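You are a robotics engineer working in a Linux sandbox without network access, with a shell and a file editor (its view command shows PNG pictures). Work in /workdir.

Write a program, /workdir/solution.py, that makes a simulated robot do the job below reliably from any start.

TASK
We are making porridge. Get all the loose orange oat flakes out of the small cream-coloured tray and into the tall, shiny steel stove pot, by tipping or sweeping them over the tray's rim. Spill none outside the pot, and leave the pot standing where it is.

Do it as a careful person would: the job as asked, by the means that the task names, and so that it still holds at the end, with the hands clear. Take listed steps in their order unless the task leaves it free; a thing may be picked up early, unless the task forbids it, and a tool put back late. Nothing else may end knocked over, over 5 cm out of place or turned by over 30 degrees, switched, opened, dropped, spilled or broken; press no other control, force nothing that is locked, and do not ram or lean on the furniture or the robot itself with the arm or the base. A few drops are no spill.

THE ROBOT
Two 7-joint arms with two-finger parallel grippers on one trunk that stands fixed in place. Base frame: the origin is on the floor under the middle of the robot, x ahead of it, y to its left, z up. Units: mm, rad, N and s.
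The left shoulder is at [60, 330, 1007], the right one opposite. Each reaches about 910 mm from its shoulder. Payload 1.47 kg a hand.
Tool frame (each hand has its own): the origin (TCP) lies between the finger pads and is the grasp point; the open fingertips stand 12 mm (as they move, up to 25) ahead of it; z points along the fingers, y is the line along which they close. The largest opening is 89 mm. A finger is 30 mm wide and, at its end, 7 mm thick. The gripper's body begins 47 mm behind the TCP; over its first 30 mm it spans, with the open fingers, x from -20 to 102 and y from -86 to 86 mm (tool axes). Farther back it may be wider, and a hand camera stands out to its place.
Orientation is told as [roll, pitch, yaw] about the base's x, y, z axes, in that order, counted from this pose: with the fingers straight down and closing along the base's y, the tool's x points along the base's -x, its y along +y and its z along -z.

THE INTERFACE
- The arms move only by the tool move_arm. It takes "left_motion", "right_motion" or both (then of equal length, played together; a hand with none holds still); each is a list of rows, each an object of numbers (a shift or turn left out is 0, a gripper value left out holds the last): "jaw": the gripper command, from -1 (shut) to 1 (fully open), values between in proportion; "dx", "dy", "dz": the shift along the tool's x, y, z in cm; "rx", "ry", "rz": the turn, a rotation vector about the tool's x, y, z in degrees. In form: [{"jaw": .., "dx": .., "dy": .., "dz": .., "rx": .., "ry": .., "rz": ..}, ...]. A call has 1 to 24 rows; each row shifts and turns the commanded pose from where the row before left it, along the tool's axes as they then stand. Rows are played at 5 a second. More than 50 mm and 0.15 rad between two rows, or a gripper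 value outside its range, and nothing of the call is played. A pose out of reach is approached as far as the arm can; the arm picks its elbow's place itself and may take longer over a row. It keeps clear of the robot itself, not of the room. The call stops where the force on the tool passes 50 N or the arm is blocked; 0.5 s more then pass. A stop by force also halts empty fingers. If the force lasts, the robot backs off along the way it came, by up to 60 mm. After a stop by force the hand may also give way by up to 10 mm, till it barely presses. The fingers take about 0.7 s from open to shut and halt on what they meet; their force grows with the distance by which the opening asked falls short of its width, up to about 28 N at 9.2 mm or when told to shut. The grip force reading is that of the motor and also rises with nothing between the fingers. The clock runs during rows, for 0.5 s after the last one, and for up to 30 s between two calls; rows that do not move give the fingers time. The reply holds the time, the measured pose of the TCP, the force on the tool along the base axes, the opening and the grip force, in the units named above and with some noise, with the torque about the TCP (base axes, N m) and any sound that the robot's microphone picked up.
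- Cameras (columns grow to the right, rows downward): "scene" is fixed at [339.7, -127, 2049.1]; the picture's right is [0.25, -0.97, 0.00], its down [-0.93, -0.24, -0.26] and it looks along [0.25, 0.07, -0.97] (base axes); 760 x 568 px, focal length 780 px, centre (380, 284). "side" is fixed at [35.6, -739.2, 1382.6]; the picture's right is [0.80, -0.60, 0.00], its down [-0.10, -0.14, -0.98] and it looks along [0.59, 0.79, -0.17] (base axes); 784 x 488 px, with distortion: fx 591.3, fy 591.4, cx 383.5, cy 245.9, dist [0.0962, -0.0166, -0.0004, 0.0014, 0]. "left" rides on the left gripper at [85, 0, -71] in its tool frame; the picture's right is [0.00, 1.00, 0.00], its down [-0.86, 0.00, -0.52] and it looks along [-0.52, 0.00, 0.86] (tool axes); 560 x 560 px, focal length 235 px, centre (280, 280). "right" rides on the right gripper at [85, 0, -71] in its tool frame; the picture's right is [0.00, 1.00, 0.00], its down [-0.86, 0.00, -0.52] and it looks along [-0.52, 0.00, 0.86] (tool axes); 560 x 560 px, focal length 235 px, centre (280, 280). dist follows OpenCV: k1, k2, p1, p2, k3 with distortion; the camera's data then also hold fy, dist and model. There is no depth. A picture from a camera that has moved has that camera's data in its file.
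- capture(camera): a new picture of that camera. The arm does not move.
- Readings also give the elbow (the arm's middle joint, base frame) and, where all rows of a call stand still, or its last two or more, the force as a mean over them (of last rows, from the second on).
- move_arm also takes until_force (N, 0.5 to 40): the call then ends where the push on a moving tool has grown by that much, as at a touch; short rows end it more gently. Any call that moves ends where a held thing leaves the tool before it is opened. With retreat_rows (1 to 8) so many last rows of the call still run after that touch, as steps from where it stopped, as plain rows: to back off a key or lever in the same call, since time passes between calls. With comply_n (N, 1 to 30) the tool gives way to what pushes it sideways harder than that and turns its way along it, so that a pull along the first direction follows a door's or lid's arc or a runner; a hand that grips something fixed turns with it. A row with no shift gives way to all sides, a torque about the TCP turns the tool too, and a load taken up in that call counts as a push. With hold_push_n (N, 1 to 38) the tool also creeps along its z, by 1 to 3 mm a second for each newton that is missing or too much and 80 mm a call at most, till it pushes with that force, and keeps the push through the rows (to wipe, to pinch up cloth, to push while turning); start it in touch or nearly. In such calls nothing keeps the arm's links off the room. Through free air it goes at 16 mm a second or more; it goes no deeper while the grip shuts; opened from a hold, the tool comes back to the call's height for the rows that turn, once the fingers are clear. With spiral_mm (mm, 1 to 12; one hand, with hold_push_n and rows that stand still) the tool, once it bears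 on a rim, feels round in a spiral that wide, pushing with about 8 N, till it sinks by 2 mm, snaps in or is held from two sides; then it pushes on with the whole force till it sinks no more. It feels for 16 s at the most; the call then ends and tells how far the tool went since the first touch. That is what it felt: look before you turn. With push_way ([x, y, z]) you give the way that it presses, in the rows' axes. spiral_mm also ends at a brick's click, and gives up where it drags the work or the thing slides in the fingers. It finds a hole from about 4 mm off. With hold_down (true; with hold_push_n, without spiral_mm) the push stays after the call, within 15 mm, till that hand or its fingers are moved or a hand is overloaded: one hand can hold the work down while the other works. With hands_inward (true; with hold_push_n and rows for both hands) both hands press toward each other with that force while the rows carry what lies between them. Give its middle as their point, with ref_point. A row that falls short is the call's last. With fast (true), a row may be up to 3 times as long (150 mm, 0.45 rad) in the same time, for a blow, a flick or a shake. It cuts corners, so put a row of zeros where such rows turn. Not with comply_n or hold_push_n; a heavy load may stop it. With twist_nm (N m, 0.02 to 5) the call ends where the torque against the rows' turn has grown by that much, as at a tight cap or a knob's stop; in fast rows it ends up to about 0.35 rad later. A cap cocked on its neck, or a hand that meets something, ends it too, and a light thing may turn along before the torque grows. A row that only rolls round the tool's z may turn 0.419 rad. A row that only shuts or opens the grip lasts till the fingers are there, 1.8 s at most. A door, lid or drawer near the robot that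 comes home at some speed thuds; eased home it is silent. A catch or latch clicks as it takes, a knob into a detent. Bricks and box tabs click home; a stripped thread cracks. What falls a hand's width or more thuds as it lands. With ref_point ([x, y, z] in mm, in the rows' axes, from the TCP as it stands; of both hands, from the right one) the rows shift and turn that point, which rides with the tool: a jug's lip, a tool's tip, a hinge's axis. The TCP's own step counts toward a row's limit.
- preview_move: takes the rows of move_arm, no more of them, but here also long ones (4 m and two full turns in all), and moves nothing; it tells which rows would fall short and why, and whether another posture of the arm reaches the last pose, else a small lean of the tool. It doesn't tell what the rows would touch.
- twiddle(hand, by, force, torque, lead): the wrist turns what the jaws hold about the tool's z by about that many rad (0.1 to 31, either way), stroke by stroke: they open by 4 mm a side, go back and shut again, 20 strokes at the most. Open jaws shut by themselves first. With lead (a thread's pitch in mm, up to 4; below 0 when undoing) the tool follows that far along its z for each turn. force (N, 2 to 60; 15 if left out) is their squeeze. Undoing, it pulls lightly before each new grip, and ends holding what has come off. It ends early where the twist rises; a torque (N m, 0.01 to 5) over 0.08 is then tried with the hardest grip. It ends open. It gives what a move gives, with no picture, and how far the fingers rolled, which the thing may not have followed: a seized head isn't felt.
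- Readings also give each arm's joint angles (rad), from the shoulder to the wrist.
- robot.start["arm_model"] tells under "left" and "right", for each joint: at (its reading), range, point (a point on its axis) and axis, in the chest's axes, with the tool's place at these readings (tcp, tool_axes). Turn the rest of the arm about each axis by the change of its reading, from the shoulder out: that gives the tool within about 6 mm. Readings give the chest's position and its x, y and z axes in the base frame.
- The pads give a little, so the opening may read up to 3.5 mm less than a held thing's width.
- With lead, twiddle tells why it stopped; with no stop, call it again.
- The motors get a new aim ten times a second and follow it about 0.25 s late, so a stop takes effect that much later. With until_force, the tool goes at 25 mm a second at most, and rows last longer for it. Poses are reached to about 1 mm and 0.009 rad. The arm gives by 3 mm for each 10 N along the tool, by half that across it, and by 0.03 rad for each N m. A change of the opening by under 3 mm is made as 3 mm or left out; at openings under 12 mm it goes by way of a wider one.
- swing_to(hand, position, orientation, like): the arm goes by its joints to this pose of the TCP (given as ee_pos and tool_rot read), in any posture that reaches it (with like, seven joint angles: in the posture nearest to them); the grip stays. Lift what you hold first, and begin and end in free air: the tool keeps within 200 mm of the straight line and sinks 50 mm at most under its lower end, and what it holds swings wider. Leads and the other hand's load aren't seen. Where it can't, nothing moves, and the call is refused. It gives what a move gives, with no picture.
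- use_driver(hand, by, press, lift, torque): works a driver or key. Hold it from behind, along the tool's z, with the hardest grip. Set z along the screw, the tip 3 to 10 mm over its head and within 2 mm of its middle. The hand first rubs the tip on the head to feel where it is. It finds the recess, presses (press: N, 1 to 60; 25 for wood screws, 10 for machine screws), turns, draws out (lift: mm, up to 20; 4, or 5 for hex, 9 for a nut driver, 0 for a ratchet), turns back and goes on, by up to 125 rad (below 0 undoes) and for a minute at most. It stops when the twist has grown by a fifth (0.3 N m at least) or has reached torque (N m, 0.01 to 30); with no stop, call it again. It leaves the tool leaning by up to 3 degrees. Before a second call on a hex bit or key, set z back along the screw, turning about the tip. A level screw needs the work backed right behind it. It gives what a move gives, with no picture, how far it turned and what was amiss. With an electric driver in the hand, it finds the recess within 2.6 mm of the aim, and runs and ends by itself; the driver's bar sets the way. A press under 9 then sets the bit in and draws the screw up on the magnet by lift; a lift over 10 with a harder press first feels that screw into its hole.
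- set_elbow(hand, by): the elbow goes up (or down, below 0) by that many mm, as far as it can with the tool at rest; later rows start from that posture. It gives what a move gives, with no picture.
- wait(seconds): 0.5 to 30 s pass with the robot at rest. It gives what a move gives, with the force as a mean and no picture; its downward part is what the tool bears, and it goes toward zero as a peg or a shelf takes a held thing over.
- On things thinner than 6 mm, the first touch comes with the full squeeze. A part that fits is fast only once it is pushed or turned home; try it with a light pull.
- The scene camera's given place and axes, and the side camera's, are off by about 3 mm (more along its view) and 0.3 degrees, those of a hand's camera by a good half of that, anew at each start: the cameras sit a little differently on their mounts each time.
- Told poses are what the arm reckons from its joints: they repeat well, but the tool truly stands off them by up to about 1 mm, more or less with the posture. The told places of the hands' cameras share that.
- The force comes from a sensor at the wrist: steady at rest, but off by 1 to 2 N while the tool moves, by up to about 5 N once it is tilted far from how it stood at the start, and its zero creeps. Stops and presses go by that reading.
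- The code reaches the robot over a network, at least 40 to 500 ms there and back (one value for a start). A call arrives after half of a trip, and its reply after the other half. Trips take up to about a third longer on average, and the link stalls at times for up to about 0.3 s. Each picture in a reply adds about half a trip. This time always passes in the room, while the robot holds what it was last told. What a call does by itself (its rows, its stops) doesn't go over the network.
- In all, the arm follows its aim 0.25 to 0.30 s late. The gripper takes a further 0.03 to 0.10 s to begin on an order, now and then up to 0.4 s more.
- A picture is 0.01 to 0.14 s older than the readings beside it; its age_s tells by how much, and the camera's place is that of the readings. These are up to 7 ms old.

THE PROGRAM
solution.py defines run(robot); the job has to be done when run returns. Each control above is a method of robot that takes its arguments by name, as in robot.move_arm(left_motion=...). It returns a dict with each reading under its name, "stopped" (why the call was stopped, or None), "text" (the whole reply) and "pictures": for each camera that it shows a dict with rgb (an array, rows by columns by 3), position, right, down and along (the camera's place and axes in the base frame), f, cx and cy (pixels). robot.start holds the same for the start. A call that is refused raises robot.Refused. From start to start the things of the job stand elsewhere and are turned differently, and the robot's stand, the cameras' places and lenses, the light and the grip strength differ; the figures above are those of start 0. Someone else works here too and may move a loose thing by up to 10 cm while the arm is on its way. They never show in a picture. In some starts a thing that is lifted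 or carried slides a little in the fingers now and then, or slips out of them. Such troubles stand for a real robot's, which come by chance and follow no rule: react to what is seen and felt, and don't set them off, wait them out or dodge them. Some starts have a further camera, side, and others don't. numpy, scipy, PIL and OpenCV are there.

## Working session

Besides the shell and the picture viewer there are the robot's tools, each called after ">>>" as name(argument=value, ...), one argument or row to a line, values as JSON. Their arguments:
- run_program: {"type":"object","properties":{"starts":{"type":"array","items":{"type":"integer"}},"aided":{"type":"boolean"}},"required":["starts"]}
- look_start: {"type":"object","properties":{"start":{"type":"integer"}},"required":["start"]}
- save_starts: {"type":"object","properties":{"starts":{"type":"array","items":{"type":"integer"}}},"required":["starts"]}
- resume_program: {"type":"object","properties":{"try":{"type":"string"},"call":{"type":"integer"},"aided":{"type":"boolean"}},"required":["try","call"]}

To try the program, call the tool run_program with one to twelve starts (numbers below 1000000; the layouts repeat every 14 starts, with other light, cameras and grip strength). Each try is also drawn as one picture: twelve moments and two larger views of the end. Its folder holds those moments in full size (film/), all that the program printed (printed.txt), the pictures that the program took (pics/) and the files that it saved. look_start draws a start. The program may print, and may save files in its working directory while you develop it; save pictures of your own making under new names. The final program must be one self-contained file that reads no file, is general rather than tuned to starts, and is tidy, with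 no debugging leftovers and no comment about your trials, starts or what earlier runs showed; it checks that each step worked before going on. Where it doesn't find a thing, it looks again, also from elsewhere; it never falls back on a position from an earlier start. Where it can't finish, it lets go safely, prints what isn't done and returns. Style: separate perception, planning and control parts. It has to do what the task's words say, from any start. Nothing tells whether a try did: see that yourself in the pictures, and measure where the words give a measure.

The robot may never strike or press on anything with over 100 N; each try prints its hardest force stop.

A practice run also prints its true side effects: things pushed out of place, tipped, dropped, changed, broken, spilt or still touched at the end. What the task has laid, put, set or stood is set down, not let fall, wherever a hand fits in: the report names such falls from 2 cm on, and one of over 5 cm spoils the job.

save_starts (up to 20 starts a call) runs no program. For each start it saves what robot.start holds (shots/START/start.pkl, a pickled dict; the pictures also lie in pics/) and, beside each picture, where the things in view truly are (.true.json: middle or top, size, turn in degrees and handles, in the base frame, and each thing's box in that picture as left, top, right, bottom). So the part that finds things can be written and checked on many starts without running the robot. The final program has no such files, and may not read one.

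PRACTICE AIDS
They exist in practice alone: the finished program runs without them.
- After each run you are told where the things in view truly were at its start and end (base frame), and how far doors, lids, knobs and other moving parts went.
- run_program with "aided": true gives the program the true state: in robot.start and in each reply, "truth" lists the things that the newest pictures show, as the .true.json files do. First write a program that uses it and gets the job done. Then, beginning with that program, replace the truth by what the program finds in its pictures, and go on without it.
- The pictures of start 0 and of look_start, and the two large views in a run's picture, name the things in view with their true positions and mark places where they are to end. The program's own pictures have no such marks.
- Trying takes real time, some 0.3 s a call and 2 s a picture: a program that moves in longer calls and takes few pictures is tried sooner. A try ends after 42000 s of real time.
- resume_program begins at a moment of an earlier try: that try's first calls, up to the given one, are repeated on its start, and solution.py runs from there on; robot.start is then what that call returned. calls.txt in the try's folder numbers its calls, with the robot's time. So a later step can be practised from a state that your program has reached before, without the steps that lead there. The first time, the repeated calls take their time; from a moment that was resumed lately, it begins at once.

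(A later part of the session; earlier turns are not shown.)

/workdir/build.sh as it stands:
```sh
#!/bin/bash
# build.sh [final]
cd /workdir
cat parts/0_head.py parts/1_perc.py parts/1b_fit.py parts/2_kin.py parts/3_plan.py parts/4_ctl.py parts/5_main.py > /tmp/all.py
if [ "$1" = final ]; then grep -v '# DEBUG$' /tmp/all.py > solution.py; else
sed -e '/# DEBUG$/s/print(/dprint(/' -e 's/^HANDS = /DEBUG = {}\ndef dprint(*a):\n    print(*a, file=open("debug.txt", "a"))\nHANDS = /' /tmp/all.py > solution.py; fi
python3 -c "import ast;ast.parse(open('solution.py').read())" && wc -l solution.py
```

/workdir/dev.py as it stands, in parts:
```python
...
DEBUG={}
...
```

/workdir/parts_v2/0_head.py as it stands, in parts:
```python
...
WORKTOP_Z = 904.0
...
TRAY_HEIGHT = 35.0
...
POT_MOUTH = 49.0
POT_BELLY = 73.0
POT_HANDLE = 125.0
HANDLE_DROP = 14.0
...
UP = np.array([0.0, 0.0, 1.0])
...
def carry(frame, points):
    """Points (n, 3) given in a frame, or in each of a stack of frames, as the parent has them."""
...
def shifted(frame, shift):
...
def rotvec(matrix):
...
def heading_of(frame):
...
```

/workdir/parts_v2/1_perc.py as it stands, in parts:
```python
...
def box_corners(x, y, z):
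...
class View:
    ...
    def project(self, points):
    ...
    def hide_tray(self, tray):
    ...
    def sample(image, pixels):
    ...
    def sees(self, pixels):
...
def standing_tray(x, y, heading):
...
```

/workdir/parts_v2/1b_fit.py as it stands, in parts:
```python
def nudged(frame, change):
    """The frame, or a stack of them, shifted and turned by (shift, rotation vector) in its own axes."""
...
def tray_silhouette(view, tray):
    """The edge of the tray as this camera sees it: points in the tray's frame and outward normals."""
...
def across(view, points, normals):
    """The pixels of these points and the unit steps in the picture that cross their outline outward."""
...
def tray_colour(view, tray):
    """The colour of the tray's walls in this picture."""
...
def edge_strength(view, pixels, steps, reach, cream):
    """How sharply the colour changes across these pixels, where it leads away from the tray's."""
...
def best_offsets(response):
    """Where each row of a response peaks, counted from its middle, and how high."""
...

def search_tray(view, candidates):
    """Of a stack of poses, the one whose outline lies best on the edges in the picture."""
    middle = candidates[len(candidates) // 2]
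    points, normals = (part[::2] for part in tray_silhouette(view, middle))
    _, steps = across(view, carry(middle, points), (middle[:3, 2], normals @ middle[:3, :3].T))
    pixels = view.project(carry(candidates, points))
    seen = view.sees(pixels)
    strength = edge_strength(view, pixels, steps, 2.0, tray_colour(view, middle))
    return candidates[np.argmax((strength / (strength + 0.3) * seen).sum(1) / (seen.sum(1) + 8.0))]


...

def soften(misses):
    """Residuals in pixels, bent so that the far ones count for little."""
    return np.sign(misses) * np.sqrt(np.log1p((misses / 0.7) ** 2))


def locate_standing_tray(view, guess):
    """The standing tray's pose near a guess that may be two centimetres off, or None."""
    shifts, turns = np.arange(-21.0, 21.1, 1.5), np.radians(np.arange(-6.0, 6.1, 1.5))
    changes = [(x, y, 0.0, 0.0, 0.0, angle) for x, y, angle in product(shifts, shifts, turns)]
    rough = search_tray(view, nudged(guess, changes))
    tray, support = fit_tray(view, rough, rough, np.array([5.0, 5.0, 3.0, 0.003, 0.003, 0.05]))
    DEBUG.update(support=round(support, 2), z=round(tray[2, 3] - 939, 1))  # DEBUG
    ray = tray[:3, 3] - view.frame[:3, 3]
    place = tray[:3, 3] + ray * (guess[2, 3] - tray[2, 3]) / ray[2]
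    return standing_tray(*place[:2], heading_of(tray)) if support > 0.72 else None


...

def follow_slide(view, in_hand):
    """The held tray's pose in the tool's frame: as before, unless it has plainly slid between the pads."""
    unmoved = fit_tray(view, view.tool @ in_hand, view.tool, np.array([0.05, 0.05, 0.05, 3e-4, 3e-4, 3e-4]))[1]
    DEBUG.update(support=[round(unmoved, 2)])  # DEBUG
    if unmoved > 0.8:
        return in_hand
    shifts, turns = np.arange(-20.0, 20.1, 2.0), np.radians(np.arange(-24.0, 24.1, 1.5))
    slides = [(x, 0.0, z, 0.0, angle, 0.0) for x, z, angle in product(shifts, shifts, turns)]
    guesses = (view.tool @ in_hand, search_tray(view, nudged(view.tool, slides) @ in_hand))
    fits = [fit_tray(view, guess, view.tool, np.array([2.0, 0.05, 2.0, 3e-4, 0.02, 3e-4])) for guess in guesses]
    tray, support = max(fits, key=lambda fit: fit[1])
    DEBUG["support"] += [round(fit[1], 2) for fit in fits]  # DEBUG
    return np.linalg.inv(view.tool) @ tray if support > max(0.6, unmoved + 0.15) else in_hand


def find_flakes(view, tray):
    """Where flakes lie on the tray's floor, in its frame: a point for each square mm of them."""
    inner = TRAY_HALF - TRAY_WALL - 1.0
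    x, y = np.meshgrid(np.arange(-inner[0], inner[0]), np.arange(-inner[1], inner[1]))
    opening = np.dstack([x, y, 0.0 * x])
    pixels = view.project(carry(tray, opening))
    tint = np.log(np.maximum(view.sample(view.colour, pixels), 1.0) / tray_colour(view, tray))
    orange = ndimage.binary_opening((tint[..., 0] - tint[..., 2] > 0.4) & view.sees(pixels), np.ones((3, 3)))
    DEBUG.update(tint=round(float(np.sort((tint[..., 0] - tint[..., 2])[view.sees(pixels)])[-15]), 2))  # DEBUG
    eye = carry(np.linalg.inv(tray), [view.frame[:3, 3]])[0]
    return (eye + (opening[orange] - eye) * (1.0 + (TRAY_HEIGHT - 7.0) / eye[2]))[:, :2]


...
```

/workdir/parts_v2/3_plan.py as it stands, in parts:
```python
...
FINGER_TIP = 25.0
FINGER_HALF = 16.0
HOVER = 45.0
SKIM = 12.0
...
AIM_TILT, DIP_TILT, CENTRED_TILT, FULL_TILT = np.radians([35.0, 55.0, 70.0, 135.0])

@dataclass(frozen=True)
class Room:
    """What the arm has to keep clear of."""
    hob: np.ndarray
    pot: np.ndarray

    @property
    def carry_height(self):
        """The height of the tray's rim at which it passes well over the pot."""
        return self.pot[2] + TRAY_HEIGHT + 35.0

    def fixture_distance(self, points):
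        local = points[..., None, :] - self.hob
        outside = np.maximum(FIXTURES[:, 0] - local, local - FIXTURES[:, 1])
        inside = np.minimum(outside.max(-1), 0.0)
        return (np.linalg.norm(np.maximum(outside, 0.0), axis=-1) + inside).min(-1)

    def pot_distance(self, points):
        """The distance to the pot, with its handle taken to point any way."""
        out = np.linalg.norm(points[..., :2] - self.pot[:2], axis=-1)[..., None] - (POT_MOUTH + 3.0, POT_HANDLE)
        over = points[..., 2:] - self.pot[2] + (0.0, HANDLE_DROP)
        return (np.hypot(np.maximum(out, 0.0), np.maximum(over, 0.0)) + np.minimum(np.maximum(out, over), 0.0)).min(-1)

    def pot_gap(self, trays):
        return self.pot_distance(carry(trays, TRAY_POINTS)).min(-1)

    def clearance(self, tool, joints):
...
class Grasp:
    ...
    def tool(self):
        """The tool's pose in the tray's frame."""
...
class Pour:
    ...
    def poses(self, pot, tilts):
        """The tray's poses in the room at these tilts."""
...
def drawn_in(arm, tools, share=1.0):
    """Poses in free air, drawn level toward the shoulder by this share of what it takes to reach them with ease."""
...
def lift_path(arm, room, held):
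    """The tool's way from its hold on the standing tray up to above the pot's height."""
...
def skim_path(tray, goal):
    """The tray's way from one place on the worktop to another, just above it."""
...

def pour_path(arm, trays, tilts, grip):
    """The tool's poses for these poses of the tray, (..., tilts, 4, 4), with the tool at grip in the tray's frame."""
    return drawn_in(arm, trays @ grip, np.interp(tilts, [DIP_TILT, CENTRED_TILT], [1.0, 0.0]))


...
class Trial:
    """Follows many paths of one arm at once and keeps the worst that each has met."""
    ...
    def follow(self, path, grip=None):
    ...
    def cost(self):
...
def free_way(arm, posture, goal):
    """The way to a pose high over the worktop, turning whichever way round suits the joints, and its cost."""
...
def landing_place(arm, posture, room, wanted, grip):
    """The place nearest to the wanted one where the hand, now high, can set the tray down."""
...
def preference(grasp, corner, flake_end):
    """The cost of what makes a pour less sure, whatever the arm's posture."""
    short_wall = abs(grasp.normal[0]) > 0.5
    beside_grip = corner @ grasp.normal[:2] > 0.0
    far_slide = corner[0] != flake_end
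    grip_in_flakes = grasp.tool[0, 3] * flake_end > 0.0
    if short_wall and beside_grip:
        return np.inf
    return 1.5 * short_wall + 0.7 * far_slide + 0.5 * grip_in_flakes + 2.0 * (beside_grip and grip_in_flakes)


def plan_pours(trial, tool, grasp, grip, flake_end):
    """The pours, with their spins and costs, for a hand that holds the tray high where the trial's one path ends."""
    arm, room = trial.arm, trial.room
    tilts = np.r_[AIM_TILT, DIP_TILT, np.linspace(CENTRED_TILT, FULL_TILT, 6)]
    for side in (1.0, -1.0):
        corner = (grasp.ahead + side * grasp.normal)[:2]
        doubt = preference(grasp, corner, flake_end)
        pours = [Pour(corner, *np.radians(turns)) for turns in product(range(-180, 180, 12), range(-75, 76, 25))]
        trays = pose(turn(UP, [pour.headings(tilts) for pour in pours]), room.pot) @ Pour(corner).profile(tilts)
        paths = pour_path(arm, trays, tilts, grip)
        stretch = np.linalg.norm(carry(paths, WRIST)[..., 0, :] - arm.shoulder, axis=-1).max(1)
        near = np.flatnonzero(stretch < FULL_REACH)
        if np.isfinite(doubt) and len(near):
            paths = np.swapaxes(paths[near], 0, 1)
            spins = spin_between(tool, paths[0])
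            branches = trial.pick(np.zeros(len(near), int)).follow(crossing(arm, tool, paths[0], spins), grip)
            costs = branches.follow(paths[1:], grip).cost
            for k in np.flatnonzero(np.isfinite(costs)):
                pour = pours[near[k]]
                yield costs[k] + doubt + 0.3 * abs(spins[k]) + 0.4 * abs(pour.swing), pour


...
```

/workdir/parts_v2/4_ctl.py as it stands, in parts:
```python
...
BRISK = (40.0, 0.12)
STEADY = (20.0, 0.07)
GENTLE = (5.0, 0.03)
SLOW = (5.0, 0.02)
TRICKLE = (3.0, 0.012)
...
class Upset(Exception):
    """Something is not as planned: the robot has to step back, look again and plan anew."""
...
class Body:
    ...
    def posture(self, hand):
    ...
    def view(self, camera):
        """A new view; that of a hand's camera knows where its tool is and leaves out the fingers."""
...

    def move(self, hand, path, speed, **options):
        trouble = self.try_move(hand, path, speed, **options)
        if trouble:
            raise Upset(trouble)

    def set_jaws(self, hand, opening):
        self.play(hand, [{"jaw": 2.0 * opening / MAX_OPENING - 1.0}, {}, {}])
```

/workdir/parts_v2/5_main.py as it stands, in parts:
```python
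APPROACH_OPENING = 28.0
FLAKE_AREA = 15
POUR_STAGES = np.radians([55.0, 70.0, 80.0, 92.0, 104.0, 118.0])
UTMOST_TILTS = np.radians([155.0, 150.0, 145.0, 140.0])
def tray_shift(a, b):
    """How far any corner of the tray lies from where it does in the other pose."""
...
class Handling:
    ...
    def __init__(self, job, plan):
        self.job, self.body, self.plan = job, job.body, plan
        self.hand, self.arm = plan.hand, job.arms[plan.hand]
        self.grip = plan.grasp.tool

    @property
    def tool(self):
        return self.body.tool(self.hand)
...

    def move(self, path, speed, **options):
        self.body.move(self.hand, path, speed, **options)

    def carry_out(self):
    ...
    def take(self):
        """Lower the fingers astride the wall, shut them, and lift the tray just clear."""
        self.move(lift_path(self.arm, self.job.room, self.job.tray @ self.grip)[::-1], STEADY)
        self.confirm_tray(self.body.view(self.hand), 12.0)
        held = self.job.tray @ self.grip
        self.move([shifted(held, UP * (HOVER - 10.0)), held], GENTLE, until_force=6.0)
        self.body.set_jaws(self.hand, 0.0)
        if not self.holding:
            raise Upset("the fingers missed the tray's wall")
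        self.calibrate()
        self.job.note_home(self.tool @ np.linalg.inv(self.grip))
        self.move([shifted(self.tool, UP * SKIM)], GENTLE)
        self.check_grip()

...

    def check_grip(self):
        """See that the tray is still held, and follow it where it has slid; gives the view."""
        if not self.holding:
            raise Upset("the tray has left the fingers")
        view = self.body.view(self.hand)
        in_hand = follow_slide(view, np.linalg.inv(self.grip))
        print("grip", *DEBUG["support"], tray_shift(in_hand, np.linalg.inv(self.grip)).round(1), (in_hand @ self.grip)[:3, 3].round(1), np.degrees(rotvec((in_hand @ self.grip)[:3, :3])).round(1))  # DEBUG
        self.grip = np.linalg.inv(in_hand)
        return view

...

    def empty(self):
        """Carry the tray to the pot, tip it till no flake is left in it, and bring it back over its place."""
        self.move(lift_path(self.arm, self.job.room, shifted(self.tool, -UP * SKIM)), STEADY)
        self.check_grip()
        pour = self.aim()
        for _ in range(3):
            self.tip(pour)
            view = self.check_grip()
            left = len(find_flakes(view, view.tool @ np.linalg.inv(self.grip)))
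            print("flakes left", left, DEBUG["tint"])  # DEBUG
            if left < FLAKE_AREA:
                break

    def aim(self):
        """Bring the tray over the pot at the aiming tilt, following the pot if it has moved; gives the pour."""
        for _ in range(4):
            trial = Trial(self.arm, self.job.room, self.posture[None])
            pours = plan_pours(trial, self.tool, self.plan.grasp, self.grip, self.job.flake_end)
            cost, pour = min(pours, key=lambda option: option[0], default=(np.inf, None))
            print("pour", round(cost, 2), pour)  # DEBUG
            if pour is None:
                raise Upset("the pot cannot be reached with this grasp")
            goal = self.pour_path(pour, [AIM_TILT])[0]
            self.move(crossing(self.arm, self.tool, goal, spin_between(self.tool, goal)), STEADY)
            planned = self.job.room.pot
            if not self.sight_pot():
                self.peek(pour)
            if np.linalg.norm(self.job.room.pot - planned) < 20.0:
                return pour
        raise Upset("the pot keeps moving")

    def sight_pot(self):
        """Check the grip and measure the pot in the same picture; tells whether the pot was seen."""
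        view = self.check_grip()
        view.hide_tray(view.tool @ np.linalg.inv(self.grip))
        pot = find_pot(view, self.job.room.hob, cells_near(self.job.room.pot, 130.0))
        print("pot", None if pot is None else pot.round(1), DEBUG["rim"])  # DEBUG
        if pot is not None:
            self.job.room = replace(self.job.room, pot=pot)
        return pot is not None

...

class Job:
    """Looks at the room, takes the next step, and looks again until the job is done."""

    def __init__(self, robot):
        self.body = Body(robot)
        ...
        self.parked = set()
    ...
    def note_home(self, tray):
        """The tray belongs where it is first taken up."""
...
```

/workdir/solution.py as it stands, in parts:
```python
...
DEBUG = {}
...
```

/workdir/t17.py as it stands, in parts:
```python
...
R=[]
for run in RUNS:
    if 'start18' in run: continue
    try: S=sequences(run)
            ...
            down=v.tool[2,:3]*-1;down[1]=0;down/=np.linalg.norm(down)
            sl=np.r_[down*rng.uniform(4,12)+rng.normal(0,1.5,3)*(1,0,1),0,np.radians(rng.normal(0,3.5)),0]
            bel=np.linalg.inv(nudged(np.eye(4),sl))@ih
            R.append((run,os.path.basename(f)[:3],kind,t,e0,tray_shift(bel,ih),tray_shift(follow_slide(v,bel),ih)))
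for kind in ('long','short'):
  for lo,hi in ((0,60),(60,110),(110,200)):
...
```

View /workdir/v.png

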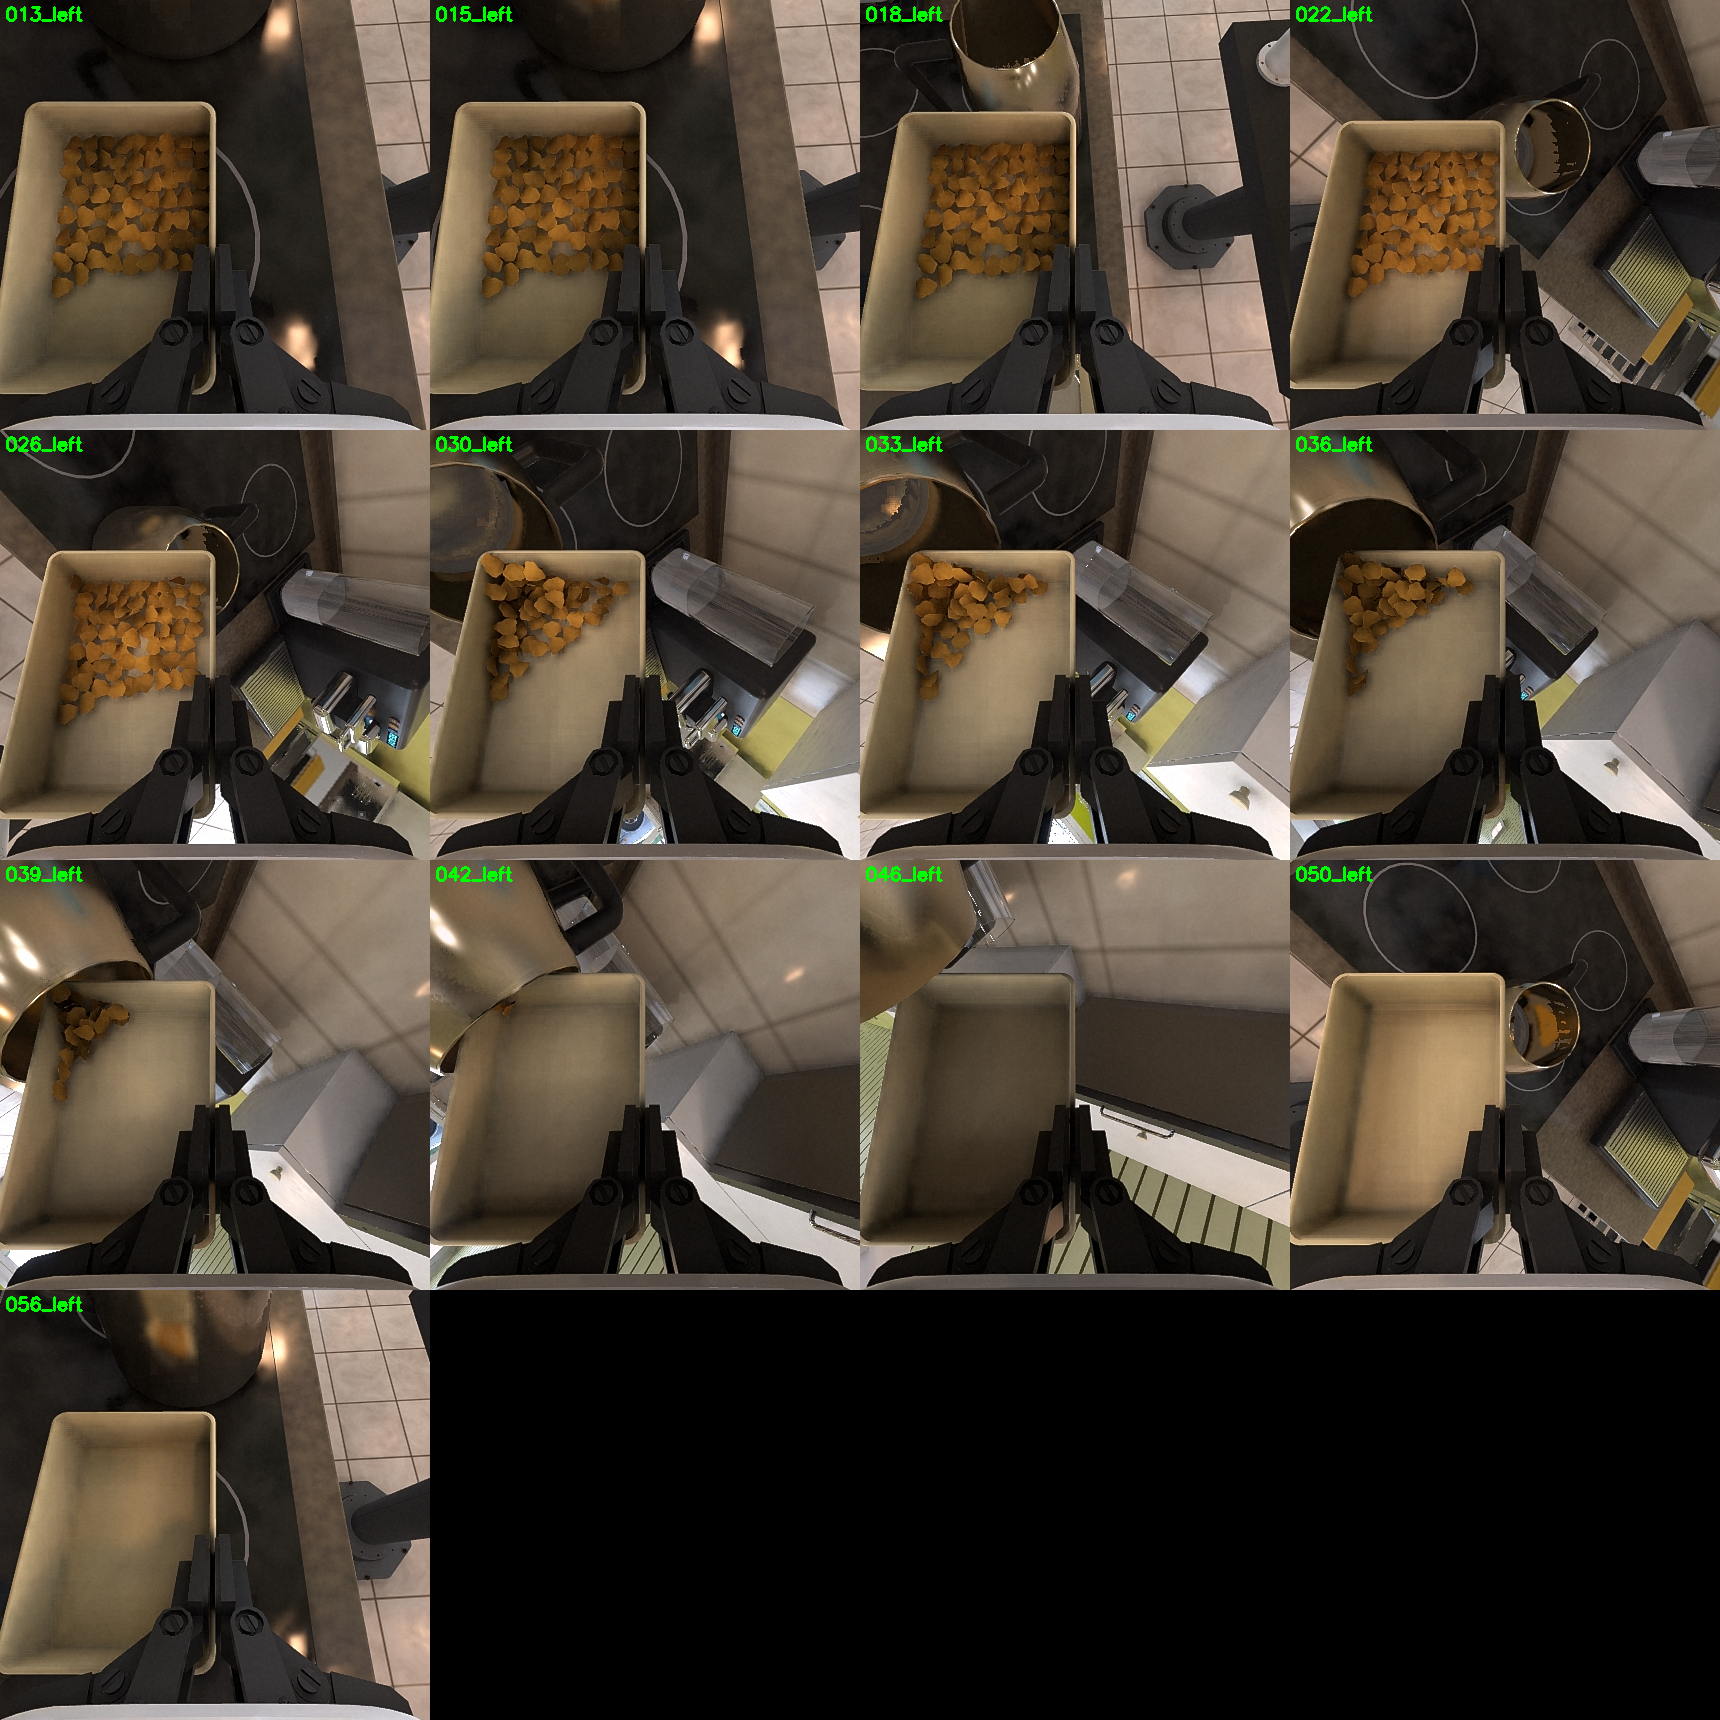

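```bash
cd /workdir && python3 - <<'EOF'
p='parts/1b_fit.py';s=open(p).read()
a=s.index('def search_tray');b=s.index('def soften')
s=s[:a]+'''def search_tray(view, guess, pivot, changes, spread):
    """Of these shifts and turns in the pivot's axes, the one that lays the tray's outline best on the edges."""
    points, normals = (part[::2] for part in tray_silhouette(view, guess))
    _, steps = across(view, carry(guess, points), (guess[:3, 2], normals @ guess[:3, :3].T))
    pixels = view.project(carry(nudged(pivot, changes) @ np.linalg.inv(pivot) @ guess, points))
    seen = view.sees(pixels)
    strength = edge_strength(view, pixels, steps, 2.0, tray_colour(view, guess))
    scores = (strength / (strength + 0.3) * seen).sum(1) / (seen.sum(1) + 8.0)
    return changes[np.argmax(scores - 0.01 * ((changes / spread) ** 2).sum(1))]


def fit_tray(view, guess, pivot, spread, change=(0.0,) * 6):
    """Fit the tray's outline, from the guess so changed; spread is how far it may shift and turn in the pivot's axes.

    Gives the pose and the share of the outline in view that lies on an edge.
    """
    about = np.linalg.inv(pivot) @ guess
    points, normals = tray_silhouette(view, nudged(pivot, change) @ about)
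    cream = tray_colour(view, nudged(pivot, change) @ about)
    for reach in (9, 5, 3):
        tray = nudged(pivot, change) @ about
        pixels, steps = across(view, carry(tray, points), (tray[:3, 2], normals @ tray[:3, :3].T))
        line = pixels[:, None] + np.arange(-reach, reach + 1.0)[:, None] * steps[:, None]
        offsets, strength = best_offsets(edge_strength(view, line, steps[:, None], 1.0, cream))
        seen = view.sees(line).all(1)
        if seen.sum() < 25:
            return guess, 0.0
        weight = seen * np.clip(strength / 0.25, 0.0, 1.0)

        def misses(trial):
            return ((view.project(carry(nudged(pivot, trial) @ about, points)) - pixels) * steps).sum(1) - offsets

        change = optimize.least_squares(lambda trial: np.r_[soften(misses(trial)) * weight, trial / spread],
                                        change, x_scale=spread).x
    return nudged(pivot, change) @ about, ((np.abs(misses(change)) < 1.2) & (strength > 0.06))[seen].mean()


'''+s[b:]
s=s.replace('''    changes = [(x, y, 0.0, 0.0, 0.0, angle) for x, y, angle in product(shifts, shifts, turns)]
    rough = search_tray(view, nudged(guess, changes))
''','''    changes = np.array([(x, y, 0.0, 0.0, 0.0, angle) for x, y, angle in product(shifts, shifts, turns)])
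    rough = nudged(guess, search_tray(view, guess, guess, changes, np.inf))
''')
a=s.index('def follow_slide');b=s.index('def find_flakes')
s=s[:a]+'''def outline_on_edges(view, tray, points, normals):
    """For each point of the outline: its pixel and outward step, whether it is seen, and whether it is on an edge."""
    pixels, steps = across(view, carry(tray, points), (tray[:3, 2], normals @ tray[:3, :3].T))
    line = pixels[:, None] + np.arange(-4.0, 5.0)[:, None] * steps[:, None]
    inner, outer = (view.sample(view.colour, line + side * steps[:, None]) + 1.0 for side in (-1.0, 1.0))
    offsets, strength = best_offsets(np.linalg.norm(np.log(outer / inner), axis=-1))
    return pixels, steps, view.sees(line).all(1), (np.abs(offsets) < EDGE_TOL) & (strength > 0.06)


def slide_evidence(view, before, after):
    """Where two poses of the tray look different, by what share more of the later outline lies on edges."""
    points, normals = tray_silhouette(view, before)
    old, steps, seen_old, on_old = outline_on_edges(view, before, points, normals)
    new, _, seen_new, on_new = outline_on_edges(view, after, points, normals)
    telling = seen_old & seen_new & (np.abs(((new - old) * steps).sum(1)) > 2.0)
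    DEBUG["support"].append((int(telling.sum()), int(on_old[telling].sum()), int(on_new[telling].sum())))  # DEBUG
    return (on_new[telling].sum() - on_old[telling].sum()) / (telling.sum() + 15.0)


def follow_slide(view, in_hand):
    """The held tray's pose in the tool's frame: as before, unless it has plainly slid between the pads."""
    DEBUG["support"] = []  # DEBUG
    before = view.tool @ in_hand
    spread = np.array([5.0, 0.05, 5.0, 3e-4, 0.06, 3e-4])
    shifts, turns = np.arange(-16.0, 16.1, 2.0), np.radians(np.arange(-15.0, 15.1, 1.0))
    slides = np.array([(x, 0.0, z, 0.0, angle, 0.0) for x, z, angle in product(shifts, shifts, turns)])
    starts = (np.zeros(6), search_tray(view, before, view.tool, slides, spread))
    fits = [fit_tray(view, before, view.tool, spread, start)[0] for start in starts]
    evidence, after = max(((slide_evidence(view, before, fit), fit) for fit in fits), key=lambda pair: pair[0])
    DEBUG["support"].append(round(float(evidence), 2))  # DEBUG
    return np.linalg.inv(view.tool) @ after if evidence > 0.25 else in_hand


'''+s[b:]
s=s.replace('EDGE_TOL','1.5')
open(p,'w').write(s)
s=open('t17.py').read().replace("if 'start18' in run: continue","if any('start%d'%k in run for k in (18,19,21,26)): continue").replace("range(","range(")
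s=s.replace("            down=","            for rep in range(3):\n             down=").replace("\n            sl=","\n             sl=").replace("\n            bel=","\n             bel=").replace("\n            R.append","\n             R.append").replace("uniform(4,12)","uniform(3,10)")
open('t17.py','w').write(s)
EOF
(python3 t16.py > /tmp/new.txt &  python3 t17.py; wait); grep -e '^0' -e '<<<' /tmp/new.txt
```

```text
long 0 60 84 still: false>2 6 max 3.8 | slid before 9.6 after med/90/max [0.8 3.7 9.8]
long 60 110 84 still: false>2 0 max 0.0 | slid before 9.7 after med/90/max [ 1.5  5.7 13.8]
long 110 200 84 still: false>2 3 max 3.2 | slid before 9.0 after med/90/max [ 1.4 11.  17.4]
short 0 60 24 still: false>2 9 max 4.0 | slid before 9.8 after med/90/max [ 4.1  9.7 13. ]
short 60 110 12 still: false>2 0 max 0.0 | slid before 7.7 after med/90/max [ 7.2 10.4 12.6]
short 110 200 12 still: false>2 6 max 4.5 | slid before 8.7 after med/90/max [ 4.8 10.2 14.2]
('007_start15', '029', 'long', 70.0) [ 0.  17.5 13.8]
('007_start15', '038', 'long', 104.0) [0.  9.1 9.9]
('007_start15', '041', 'long', 118.0) [ 0.  11.1 11.1]
('007_start15', '045', 'long', 155.0) [ 0.  10.9 10.9]
('007_start16', '040', 'long', 104.0) [0.  9.8 9.8]
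('007_start16', '040', 'long', 104.0) [0.  7.2 7.2]
('007_start16', '043', 'long', 118.0) [ 0.  11.6 11.6]
('007_start16', '043', 'long', 118.0) [0. 7. 7.]
('007_start17', '034', 'long', 92.0) [ 0.  10.4 10.4]
('007_start17', '040', 'long', 118.0) [ 0.  17.4 17.4]
('007_start17', '040', 'long', 118.0) [ 0.  12.1 12.1]
('007_start22', '017', 'short', 0) [ 2.7 11.8  9.1]
('007_start22', '017', 'short', 0) [2.7 7.2 7.2]
('007_start22', '068', 'long', 118.0) [0.  9.3 9.3]
('007_start22', '068', 'long', 118.0) [ 0.  12.6 12.6]
('007_start22', '068', 'long', 118.0) [0.  9.1 9.1]
('007_start22', '072', 'long', 155.0) [ 0.  13.6 13.6]
('007_start22', '072', 'long', 155.0) [0.  7.9 7.9]
('007_start22', '102', 'short', 0) [ 0.  16.6 13. ]
('007_start23', '017', 'short', 0) [ 0.  13.4  9.9]
('007_start23', '020', 'short', 0) [ 3.7 10.9  7.3]
('007_start23', '023', 'short', 0) [ 0.  10.2 10.2]
('007_start23', '029', 'short', 70.0) [0.  6.9 9.2]
('007_start23', '029', 'short', 70.0) [ 0.  12.6 12.6]
('007_start23', '032', 'short', 80.0) [ 0.  10.3 10.3]
('007_start23', '032', 'short', 80.0) [ 0.  10.4 10.4]
('007_start23', '035', 'short', 92.0) [0.  7.6 7.6]
('007_start23', '037', 'short', 104.0) [0.  7.8 7.8]
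('007_start23', '043', 'short', 118.0) [3.6 5.5 9. ]
('007_start23', '047', 'short', 155.0) [ 0.  10.3 10.3]
('007_start23', '051', 'short', 155.0) [4.5 9.7 4.7]
('007_start23', '051', 'short', 155.0) [ 4.5 14.9  4.4]
('007_start23', '051', 'short', 155.0) [4.5 3.9 5.2]
('007_start23', '055', 'short', 155.0) [ 2.  20.3 14.2]
('007_start24', '044', 'long', 155.0) [ 0. 14. 14.]
('007_start24', '044', 'long', 155.0) [ 0.  12.9 12.9]
('007_start27', '036', 'long', 92.0) [ 0.   9.7 11.1]
('007_start27', '039', 'long', 104.0) [ 0.  10.  10.1]
('007_start28', '027', 'long', 55.0) [0.  9.8 9.8]
('007_start28', '041', 'long', 118.0) [ 0.  12.4 12.4]
007_start15 long 48
007_start16 long 40
   024 0 [(42, 12, 39), (42, 12, 39), 0.47] [0.5 3.1] -0.6 <<<
   047 155.0 [(42, 6, 26), (42, 6, 25), 0.35] [-0.2 -0.9] 0.2 <<<
   051 155.0 [(42, 10, 40), (42, 10, 36), 0.53] [0.3 2.7] -0.4 <<<
   057 155.0 [(41, 6, 36), (41, 6, 33), 0.54] [ 0.4 -0.2] -0.5 <<<
007_start17 long 55
007_start18 short 25
   017 0 [(19, 0, 17), (19, 0, 17), 0.5] [-0.6  1.3] 1.1 <<<
   021 0 [(23, 1, 15), (23, 1, 16), 0.39] [-2.3  6.5] -0.8 <<<
007_start18 long 55
   047 0 [(21, 3, 4), (68, 15, 44), 0.35] [-3.2  7.4] -5.7 <<<
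   050 0 [(0, 0, 0), (16, 3, 15), 0.39] [-4.5  4.5] -4.2 <<<
   054 55.0 [(25, 0, 21), (26, 0, 22), 0.54] [-3.4  7.9] -6.1 <<<
007_start18 short 25
   113 0 [(1, 0, 0), (17, 2, 14), 0.38] [-0.4 -0.4] 2.8 <<<
   117 0 [(14, 1, 2), (18, 1, 12), 0.33] [-3.5  8.9] -1.0 <<<
007_start19 long 48
   019 0 [(67, 13, 64), (67, 13, 63), 0.62] [-1.3  2.5] -2.1 <<<
   047 155.0 [(56, 20, 33), (58, 19, 41), 0.3] [-0.3  0.7] 2.7 <<<
   057 155.0 [(67, 12, 61), (67, 12, 61), 0.6] [-1.8  5.2] -2.2 <<<
007_start21 long 40
   018 0 [(23, 3, 12), (69, 17, 67), 0.6] [-1.2  3.2] -3.6 <<<
   022 0 [(56, 16, 39), (56, 16, 41), 0.35] [-1.7  5.4] -7.6 <<<
   046 155.0 [(60, 14, 35), (60, 14, 29), 0.28] [-1.2  5.4] -4.3 <<<
   056 155.0 [(56, 11, 50), (56, 11, 54), 0.61] [-1.8  7.7] -8.5 <<<
007_start22 short 25
   017 0 [(18, 3, 12), (18, 3, 13), 0.3] [-0.5 -0.3] 2.6 <<<
007_start22 long 55
   048 0 [(28, 11, 25), (41, 16, 22), 0.33] [-1.   1.5] 0.5 <<<
   055 55.0 [(19, 0, 15), (19, 0, 15), 0.44] [0.7 0.7] -0.6 <<<
007_start22 short 25
007_start23 short 40
   020 0 [(11, 1, 0), (11, 1, 8), 0.27] [-1.6  1.8] 1.8 <<<
   051 155.0 [(47, 10, 39), (51, 11, 45), 0.52] [0.5 0.4] -4.4 <<<
007_start24 long 55
007_start26 long 48
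   023 0 [(67, 8, 50), (67, 8, 48), 0.51] [-2.4  3.7] -0.9 <<<
   036 92.0 [(15, 2, 12), (15, 2, 14), 0.4] [-0.9  3.1] -1.9 <<<
   055 155.0 [(30, 1, 22), (56, 17, 52), 0.49] [0.9 4.3] 1.5 <<<
007_start27 long 48
007_start28 long 40
```

```bash
cd /workdir && cat t6.py && time python3 t6.py && sed -i 's/return 1.5 \* short_wall/return 3.5 * short_wall/' parts/3_plan.py && python3 t6.py
```

```text
from dev import *
np.set_printoptions(suppress=True,precision=2,linewidth=200)
def planner(d,room,fe=-1): return Planner({h:Arm(d,h) for h in HANDS},{h:np.array(d[h+'_joint angles']) for h in HANDS},room,fe)
def show(p):
    if p is None: return ('None',)
    a=(p.hand,p.grasp.normal[:2],p.grasp.ahead[:2]+0,round(np.degrees(p.grasp.lean)),'roll',round(np.degrees(p.roll)),'cost',round(p.cost,2))
    if p.pour: return a+('corner',p.pour.corner,'adj' if p.pour.corner@p.grasp.normal[:2]>0 else 'opp',np.degrees([p.pour.heading,p.pour.swing]).round())
    return a+('goal',p.goal[:2,3],round(np.degrees(heading_of(p.goal))))
if __name__=='__main__':
  for s in range(14):
    d=load(s);tray,pot=true_things(s)
    room=Room(np.r_[OFF[s],904.],pot);P=planner(d,room)
    t0=time.time();p=P.next_step(tray)
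    print(s,round(time.time()-t0,1),*show(p))
    if p and p.goal is not None: print('      then',*show(P.pouring(p.goal)));print('      direct',*show(P.pouring(tray)))
  pr=Pour(np.array([1,1.]));tl=np.radians(np.arange(35,156,10))
  print(np.c_[np.degrees(tl),carry(pr.profile(tl),[pr.lip])[:,0]].round(1))
0 1.8 right [0. 1.] [1. 0.] 40 roll -100 cost 2.09 corner [ 1. -1.] opp [-96.   0.]
1 2.5 right [ 0. -1.] [-1.  0.] 55 roll -183 cost 0.54 corner [-1.  1.] opp [-84.   0.]
2 1.2 right [ 0. -1.] [1. 0.] 40 roll -195 cost 2.11 corner [1. 1.] opp [132.   0.]
3 2.1 right [ 0. -1.] [1. 0.] 55 roll -172 cost 1.87 corner [1. 1.] opp [108.   0.]
4 11.0 left [1. 0.] [0. 1.] 25 roll 219 cost 3.89 goal [668. 230.] -137
      then right [0. 1.] [-1.  0.] 55 roll -137 cost 0.56 corner [-1. -1.] opp [120.   0.]
      direct right [1. 0.] [0. 1.] 40 roll -141 cost 5.35 corner [-1.  1.] opp [-180.  -25.]
5 1.2 right [0. 1.] [1. 0.] 48 roll -128 cost 1.99 corner [ 1. -1.] opp [-96.   0.]
6 1.6 right [1. 0.] [0. 1.] 48 roll -201 cost 2.26 corner [-1.  1.] opp [96.  0.]
7 1.1 left [0. 1.] [-1.  0.] 40 roll 87 cost 1.31 corner [-1. -1.] opp [96.  0.]
8 11.2 left [-1.  0.] [0. 1.] 25 roll 205 cost 3.92 goal [620. 237.] -135
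      then right [0. 1.] [-1.  0.] 48 roll -135 cost 0.69 corner [-1. -1.] opp [144.   0.]
      direct right [-1.  0.] [0. 1.] 25 roll -155 cost 5.4 corner [1. 1.] opp [-120.    0.]
9 1.9 right [1. 0.] [0. 1.] 40 roll -157 cost 1.89 corner [-1.  1.] opp [84.  0.]
10 1.1 right [0. 1.] [1. 0.] 55 roll -158 cost 1.77 corner [ 1. -1.] opp [-72.   0.]
11 5.5 left [1. 0.] [ 0. -1.] 48 roll 162 cost 4.89 goal [668. 146.] 38
      then right [0. 1.] [1. 0.] 55 roll -142 cost 1.93 corner [ 1. -1.] opp [-72.   0.]
      direct left [0. 1.] [-1.  0.] 55 roll 72 cost 7.76 corner [-1.  1.] adj [-144.    0.]
12 2.0 right [ 0. -1.] [1. 0.] 48 roll -162 cost 1.68 corner [1. 1.] opp [96.  0.]
13 1.9 right [ 0. -1.] [-1.  0.] 48 roll -108 cost 0.8 corner [-1.  1.] opp [-84.   0.]
[[ 35.    6.    0.   55.5]
 [ 45.    6.    0.   47. ]
 [ 55.    6.    0.   37.7]
 [ 65.    5.7   0.   18.7]
 [ 75.    5.    0.   -2.6]
 [ 85.    4.3   0.  -15.7]
 [ 95.    2.6   0.  -24.4]
 [105.   -0.2   0.  -31.2]
 [115.   -3.    0.  -28.2]
 [125.   -5.8   0.  -17.3]
 [135.   -8.6   0.   -1.3]
 [145.  -10.    0.   11.6]
 [155.  -10.    0.   16.3]]
0 1.7 right [0. 1.] [1. 0.] 40 roll -100 cost 2.09 corner [ 1. -1.] opp [-96.   0.]
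1 2.3 right [ 0. -1.] [-1.  0.] 55 roll -183 cost 0.54 corner [-1.  1.] opp [-84.   0.]
2 1.1 right [ 0. -1.] [1. 0.] 40 roll -195 cost 2.11 corner [1. 1.] opp [132.   0.]
3 1.9 right [ 0. -1.] [1. 0.] 55 roll -172 cost 1.87 corner [1. 1.] opp [108.   0.]
4 10.0 left [1. 0.] [0. 1.] 25 roll 219 cost 3.89 goal [668. 230.] -137
      then right [0. 1.] [-1.  0.] 55 roll -137 cost 0.56 corner [-1. -1.] opp [120.   0.]
      direct left [ 0. -1.] [1. 0.] 55 roll 129 cost 5.64 corner [ 1. -1.] adj [-120.    0.]
5 1.1 right [0. 1.] [1. 0.] 48 roll -128 cost 1.99 corner [ 1. -1.] opp [-96.   0.]
6 15.5 right [ 0. -1.] [-1.  0.] 25 roll -111 cost 3.11 goal [623. 143.] -140
      then right [0. 1.] [-1.  0.] 48 roll -140 cost 0.27 corner [-1. -1.] opp [84.  0.]
      direct right [1. 0.] [0. 1.] 48 roll -201 cost 4.26 corner [-1.  1.] opp [96.  0.]
7 1.3 left [0. 1.] [-1.  0.] 40 roll 87 cost 1.31 corner [-1. -1.] opp [96.  0.]
8 11.4 left [-1.  0.] [0. 1.] 25 roll 205 cost 3.92 goal [620. 237.] -135
      then right [0. 1.] [-1.  0.] 48 roll -135 cost 0.69 corner [-1. -1.] opp [144.   0.]
      direct left [ 0. -1.] [1. 0.] 55 roll 115 cost 5.54 corner [ 1. -1.] adj [-120.    0.]
9 1.9 right [ 0. -1.] [-1.  0.] 40 roll -67 cost 2.57 corner [-1.  1.] opp [-84.   0.]
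10 1.1 right [0. 1.] [1. 0.] 55 roll -158 cost 1.77 corner [ 1. -1.] opp [-72.   0.]
11 5.5 left [1. 0.] [ 0. -1.] 48 roll 162 cost 4.89 goal [668. 146.] 38
      then right [0. 1.] [1. 0.] 55 roll -142 cost 1.93 corner [ 1. -1.] opp [-72.   0.]
      direct left [0. 1.] [-1.  0.] 55 roll 72 cost 7.76 corner [-1.  1.] adj [-144.    0.]
12 2.0 right [ 0. -1.] [1. 0.] 48 roll -162 cost 1.68 corner [1. 1.] opp [96.  0.]
13 1.9 right [ 0. -1.] [-1.  0.] 48 roll -108 cost 0.8 corner [-1.  1.] opp [-84.   0.]
[[ 35.    6.    0.   55.5]
 [ 45.    6.    0.   47. ]
 [ 55.    6.    0.   37.7]
 [ 65.    5.7   0.   18.7]
 [ 75.    5.    0.   -2.6]
 [ 85.    4.3   0.  -15.7]
 [ 95.    2.6   0.  -24.4]
 [105.   -0.2   0.  -31.2]
 [115.   -3.    0.  -28.2]
 [125.   -5.8   0.  -17.3]
 [135.   -8.6   0.   -1.3]
 [145.  -10.    0.   11.6]
 [155.  -10.    0.   16.3]]
real	0m53.618s
user	0m53.747s
sys	0m0.060s
```

```bash
cd /workdir && python3 - <<'EOF'
p='parts/5_main.py';s=open(p).read()
def rep(a,b,n=1):
    global s
    assert s.count(a)==n,(a,s.count(a))
    s=s.replace(a,b)
rep('''FLAKE_AREA = 15
''','''LEAST_DEPTH = 11.0
FLAKE_AREA = 15
''')
rep('''    def move(self, path, speed, **options):
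        self.body.move(self.hand, path, speed, **options)
''','''    @property
    def tray(self):
        """The pose of the tray while it is held."""
        return self.tool @ np.linalg.inv(self.grip)

    def try_move(self, path, speed, **options):
        return self.body.try_move(self.hand, path, speed, **options)

    def move(self, path, speed, **options):
        trouble = self.try_move(path, speed, **options)
        if trouble:
            raise Upset(trouble)
''')
rep("self.job.note_home(self.tool @ np.linalg.inv(self.grip))","self.job.note_home(self.tray)")
a=s.index('    def check_grip');b=s.index('    def empty')
s=s[:a]+'''    def follow_grip(self):
        """Look at the held tray and follow it where it has slid; gives the view."""
        view = self.body.view(self.hand)
        in_hand = follow_slide(view, np.linalg.inv(self.grip))
        print("grip", *DEBUG["support"], tray_shift(in_hand, np.linalg.inv(self.grip)).round(1), (in_hand @ self.grip)[:3, 3].round(1), np.degrees(rotvec((in_hand @ self.grip)[:3, :3])).round(1), "depth", round(finger_depth(np.linalg.inv(in_hand)), 1))  # DEBUG
        self.grip = np.linalg.inv(in_hand)
        return view

    def check_grip(self):
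        """Make sure that the tray is still held, and firmly if it has yet to be poured from; gives the view."""
        if not self.holding:
            raise Upset("the tray has left the fingers")
        view = self.follow_grip()
        if not self.poured and finger_depth(self.grip) < LEAST_DEPTH:
            raise Upset("the tray is sliding out of the fingers")
        return view

    def skim(self, goal):
        """Carry the tray just above the worktop to over the goal."""
        tray = standing_tray(*self.tray[:2, 3], heading_of(self.tray))
        self.move(skim_path(tray, goal) @ self.grip, SKIMMING)
        self.check_grip()

'''+s[b:]
rep('''        self.grip = plan.grasp.tool

''','''        self.grip = plan.grasp.tool
        self.poured = False

''')
rep('''            view = self.check_grip()
            left = len(find_flakes(view, view.tool @ np.linalg.inv(self.grip)))
''','''            left = len(find_flakes(self.check_grip(), self.tray))
''')
rep('''"""Carry the tray to the pot, tip it till no flake is left in it, and bring it back over its place."""''','''"""Carry the tray to the pot and tip it till no flake is left in it."""''')
rep("goal = self.pour_path(pour, [AIM_TILT])[0]","planned = self.job.room.pot\n            goal = self.pour_path(pour, planned, [AIM_TILT])[0]")
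rep('''STEADY)
            planned = self.job.room.pot
''','''STEADY)
''')
rep("view.hide_tray(view.tool @ np.linalg.inv(self.grip))","view.hide_tray(self.tray)")
a=s.index('    def pour_path');b=s.index('class Job')
s=s[:a]+'''    def pour_path(self, pour, pot, tilts):
        tilts = np.asarray(tilts)
        return pour_path(self.arm, pour.poses(pot, tilts), tilts, self.grip)

    def tip(self, pour):
        """Tip the tray in stages, looking between them, and come back to the aiming tilt."""
        pot, tilt = self.job.room.pot, AIM_TILT
        try:
            self.move(self.pour_path(pour, pot, [tilt]), GENTLE)
            for goal in (*POUR_STAGES, self.utmost_tilt(pour)):
                path = self.pour_path(pour, pot, np.linspace(tilt, goal, 7))[1:]
                self.poured |= goal > DIP_TILT
                self.move(path, TRICKLE if CENTRED_TILT < goal < FULL_TILT else SLOW, until_force=6.0)
                tilt = goal
                print("tilt", np.degrees(tilt).round())  # DEBUG
                if tilt < np.pi / 2.0:
                    self.sight_pot()
                else:
                    self.check_grip()
                if np.linalg.norm(self.job.room.pot - pot) > 20.0:
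                    raise Upset("the pot has moved")
                pot = self.job.room.pot
        finally:
            self.tip_back(pour, pot)

    def tip_back(self, pour, pot):
        """Come back to the aiming tilt, above the way in, and higher still if the tray touches the pot."""
        for lift in (12.0, 30.0):
            tilts = np.linspace(np.arccos(np.clip(self.tray[2, 2], -1.0, 1.0)), AIM_TILT, 12)
            path = shifted(self.pour_path(pour, pot, tilts), UP * lift)
            if self.try_move([shifted(self.tool, UP * 12.0), *path], STEADY, until_force=8.0) is None:
                return

    def utmost_tilt(self, pour):
        """The greatest tilt that the arm can go on to."""
        room = self.job.room
        for utmost in UTMOST_TILTS:
            path = self.pour_path(pour, room.pot, np.linspace(AIM_TILT, utmost, 12))
            if np.isfinite(Trial(self.arm, room, self.posture[None]).follow(path, self.grip).cost[0]):
                return utmost
        return FULL_TILT

    def bring_back(self):
        """Carry the tray from high up to over where it was taken, or as near to there as is free; gives that place."""
        place = landing_place(self.arm, self.posture, self.job.room, self.job.tray, self.grip)
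        way_up = lift_path(self.arm, self.job.room, place @ self.grip)
        self.try_move(free_way(self.arm, self.posture, way_up[-1])[0], STEADY)
        if self.holding:
            self.try_move(way_up[::-1], STEADY)
        return place

    def set_down(self):
        """Lower the tray, level, till the worktop bears it."""
        high = self.tray[2, 3] > WORKTOP_Z + TRAY_HEIGHT + HOVER
        place = self.bring_back() if high else self.tray
        self.job.tray = standing_tray(*place[:2, 3], heading_of(place))
        for height, speed, force in ((SKIM, GENTLE, 4.0), (-8.0, TRICKLE, 3.0)):
            if self.holding:
                self.follow_grip()
                self.try_move([shifted(self.job.tray @ self.grip, UP * height)], speed, until_force=force)

    def let_go(self):
        """Set the tray down if it is held, open the fingers and take the hand straight up."""
        if self.holding:
            self.set_down()
        self.body.set_jaws(self.hand, APPROACH_OPENING)
        rise = max(self.job.room.carry_height - self.tool[2, 3], 10.0)
        way_up = [shifted(self.tool, UP * min(rise, HOVER)), drawn_in(self.arm, shifted(self.tool, UP * rise))]
        self.try_move(way_up, STEADY)


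'''+s[b:]
open(p,'w').write(s)

p='parts/4_ctl.py';s=open(p).read()
a=s.index('    def move(self');b=s.index('    def set_jaws')
s=s[:a]+s[b:]
rep("STEADY = (20.0, 0.07)\n","STEADY = (20.0, 0.07)\nSKIMMING = (12.0, 0.06)\n")
open(p,'w').write(s)

p='parts/3_plan.py';s=open(p).read()
rep('''@dataclass(frozen=True)
class Pour:''','''def finger_depth(grip):
    """How far the fingers reach down the tray's wall, with the tool at grip in the tray's frame."""
    return -carry(grip, box_corners((-FINGER_HALF, FINGER_HALF), (0.0,), (FINGER_TIP,)))[:, 2].min()


@dataclass(frozen=True)
class Pour:''')
rep("The pours, with their spins and costs,","The pours, each after its cost,")
open(p,'w').write(s)
p='parts/0_head.py';s=open(p).read()
rep("POT_BELLY = 73.0\n","")
open(p,'w').write(s)
EOF
./build.sh; grep -n "POT_BELLY" parts/*; cat ends.py; ls runs/007_start21/pics | tail -5
```

```text
1390 solution.py
# ends.py RUN : the hob in the last scene picture of each try of that run
from dev import *
import os,re
ims=[]
for d in sorted(glob.glob(f'runs/{sys.argv[1]}_start*'),key=lambda d:int(d.split('start')[1])):
    s=int(d.split('start')[1]);f=sorted(glob.glob(d+'/pics/*scene.png'))[-1]
    p=json.load(open(f[:-3]+'json' if os.path.exists(f[:-3]+'json') else d+'/pics/000_scene.json'));p['rgb']=cv2.imread(f)[:,:,::-1]
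    v=View(p);hx,hy=OFF[s%14]
    y,x=np.meshgrid(np.linspace(hy+380,hy-440,560),np.linspace(hx+400,hx-110,350))
    im=v.sample(p['rgb'].astype(np.float32),v.project(np.dstack([x,y,0*x+904])))
    im=np.ascontiguousarray((255*(im/255)**.7)[...,::-1].astype(np.uint8));cv2.putText(im,str(s),(5,20),0,.7,(0,255,0),2);ims.append(im)
while len(ims)%3: ims.append(0*ims[0])
cv2.imwrite('v.png',np.vstack([np.hstack(ims[i:i+3]) for i in range(0,len(ims),3)]))
050_left.png
056_left.json
056_left.png
064_scene.json
064_scene.png
```

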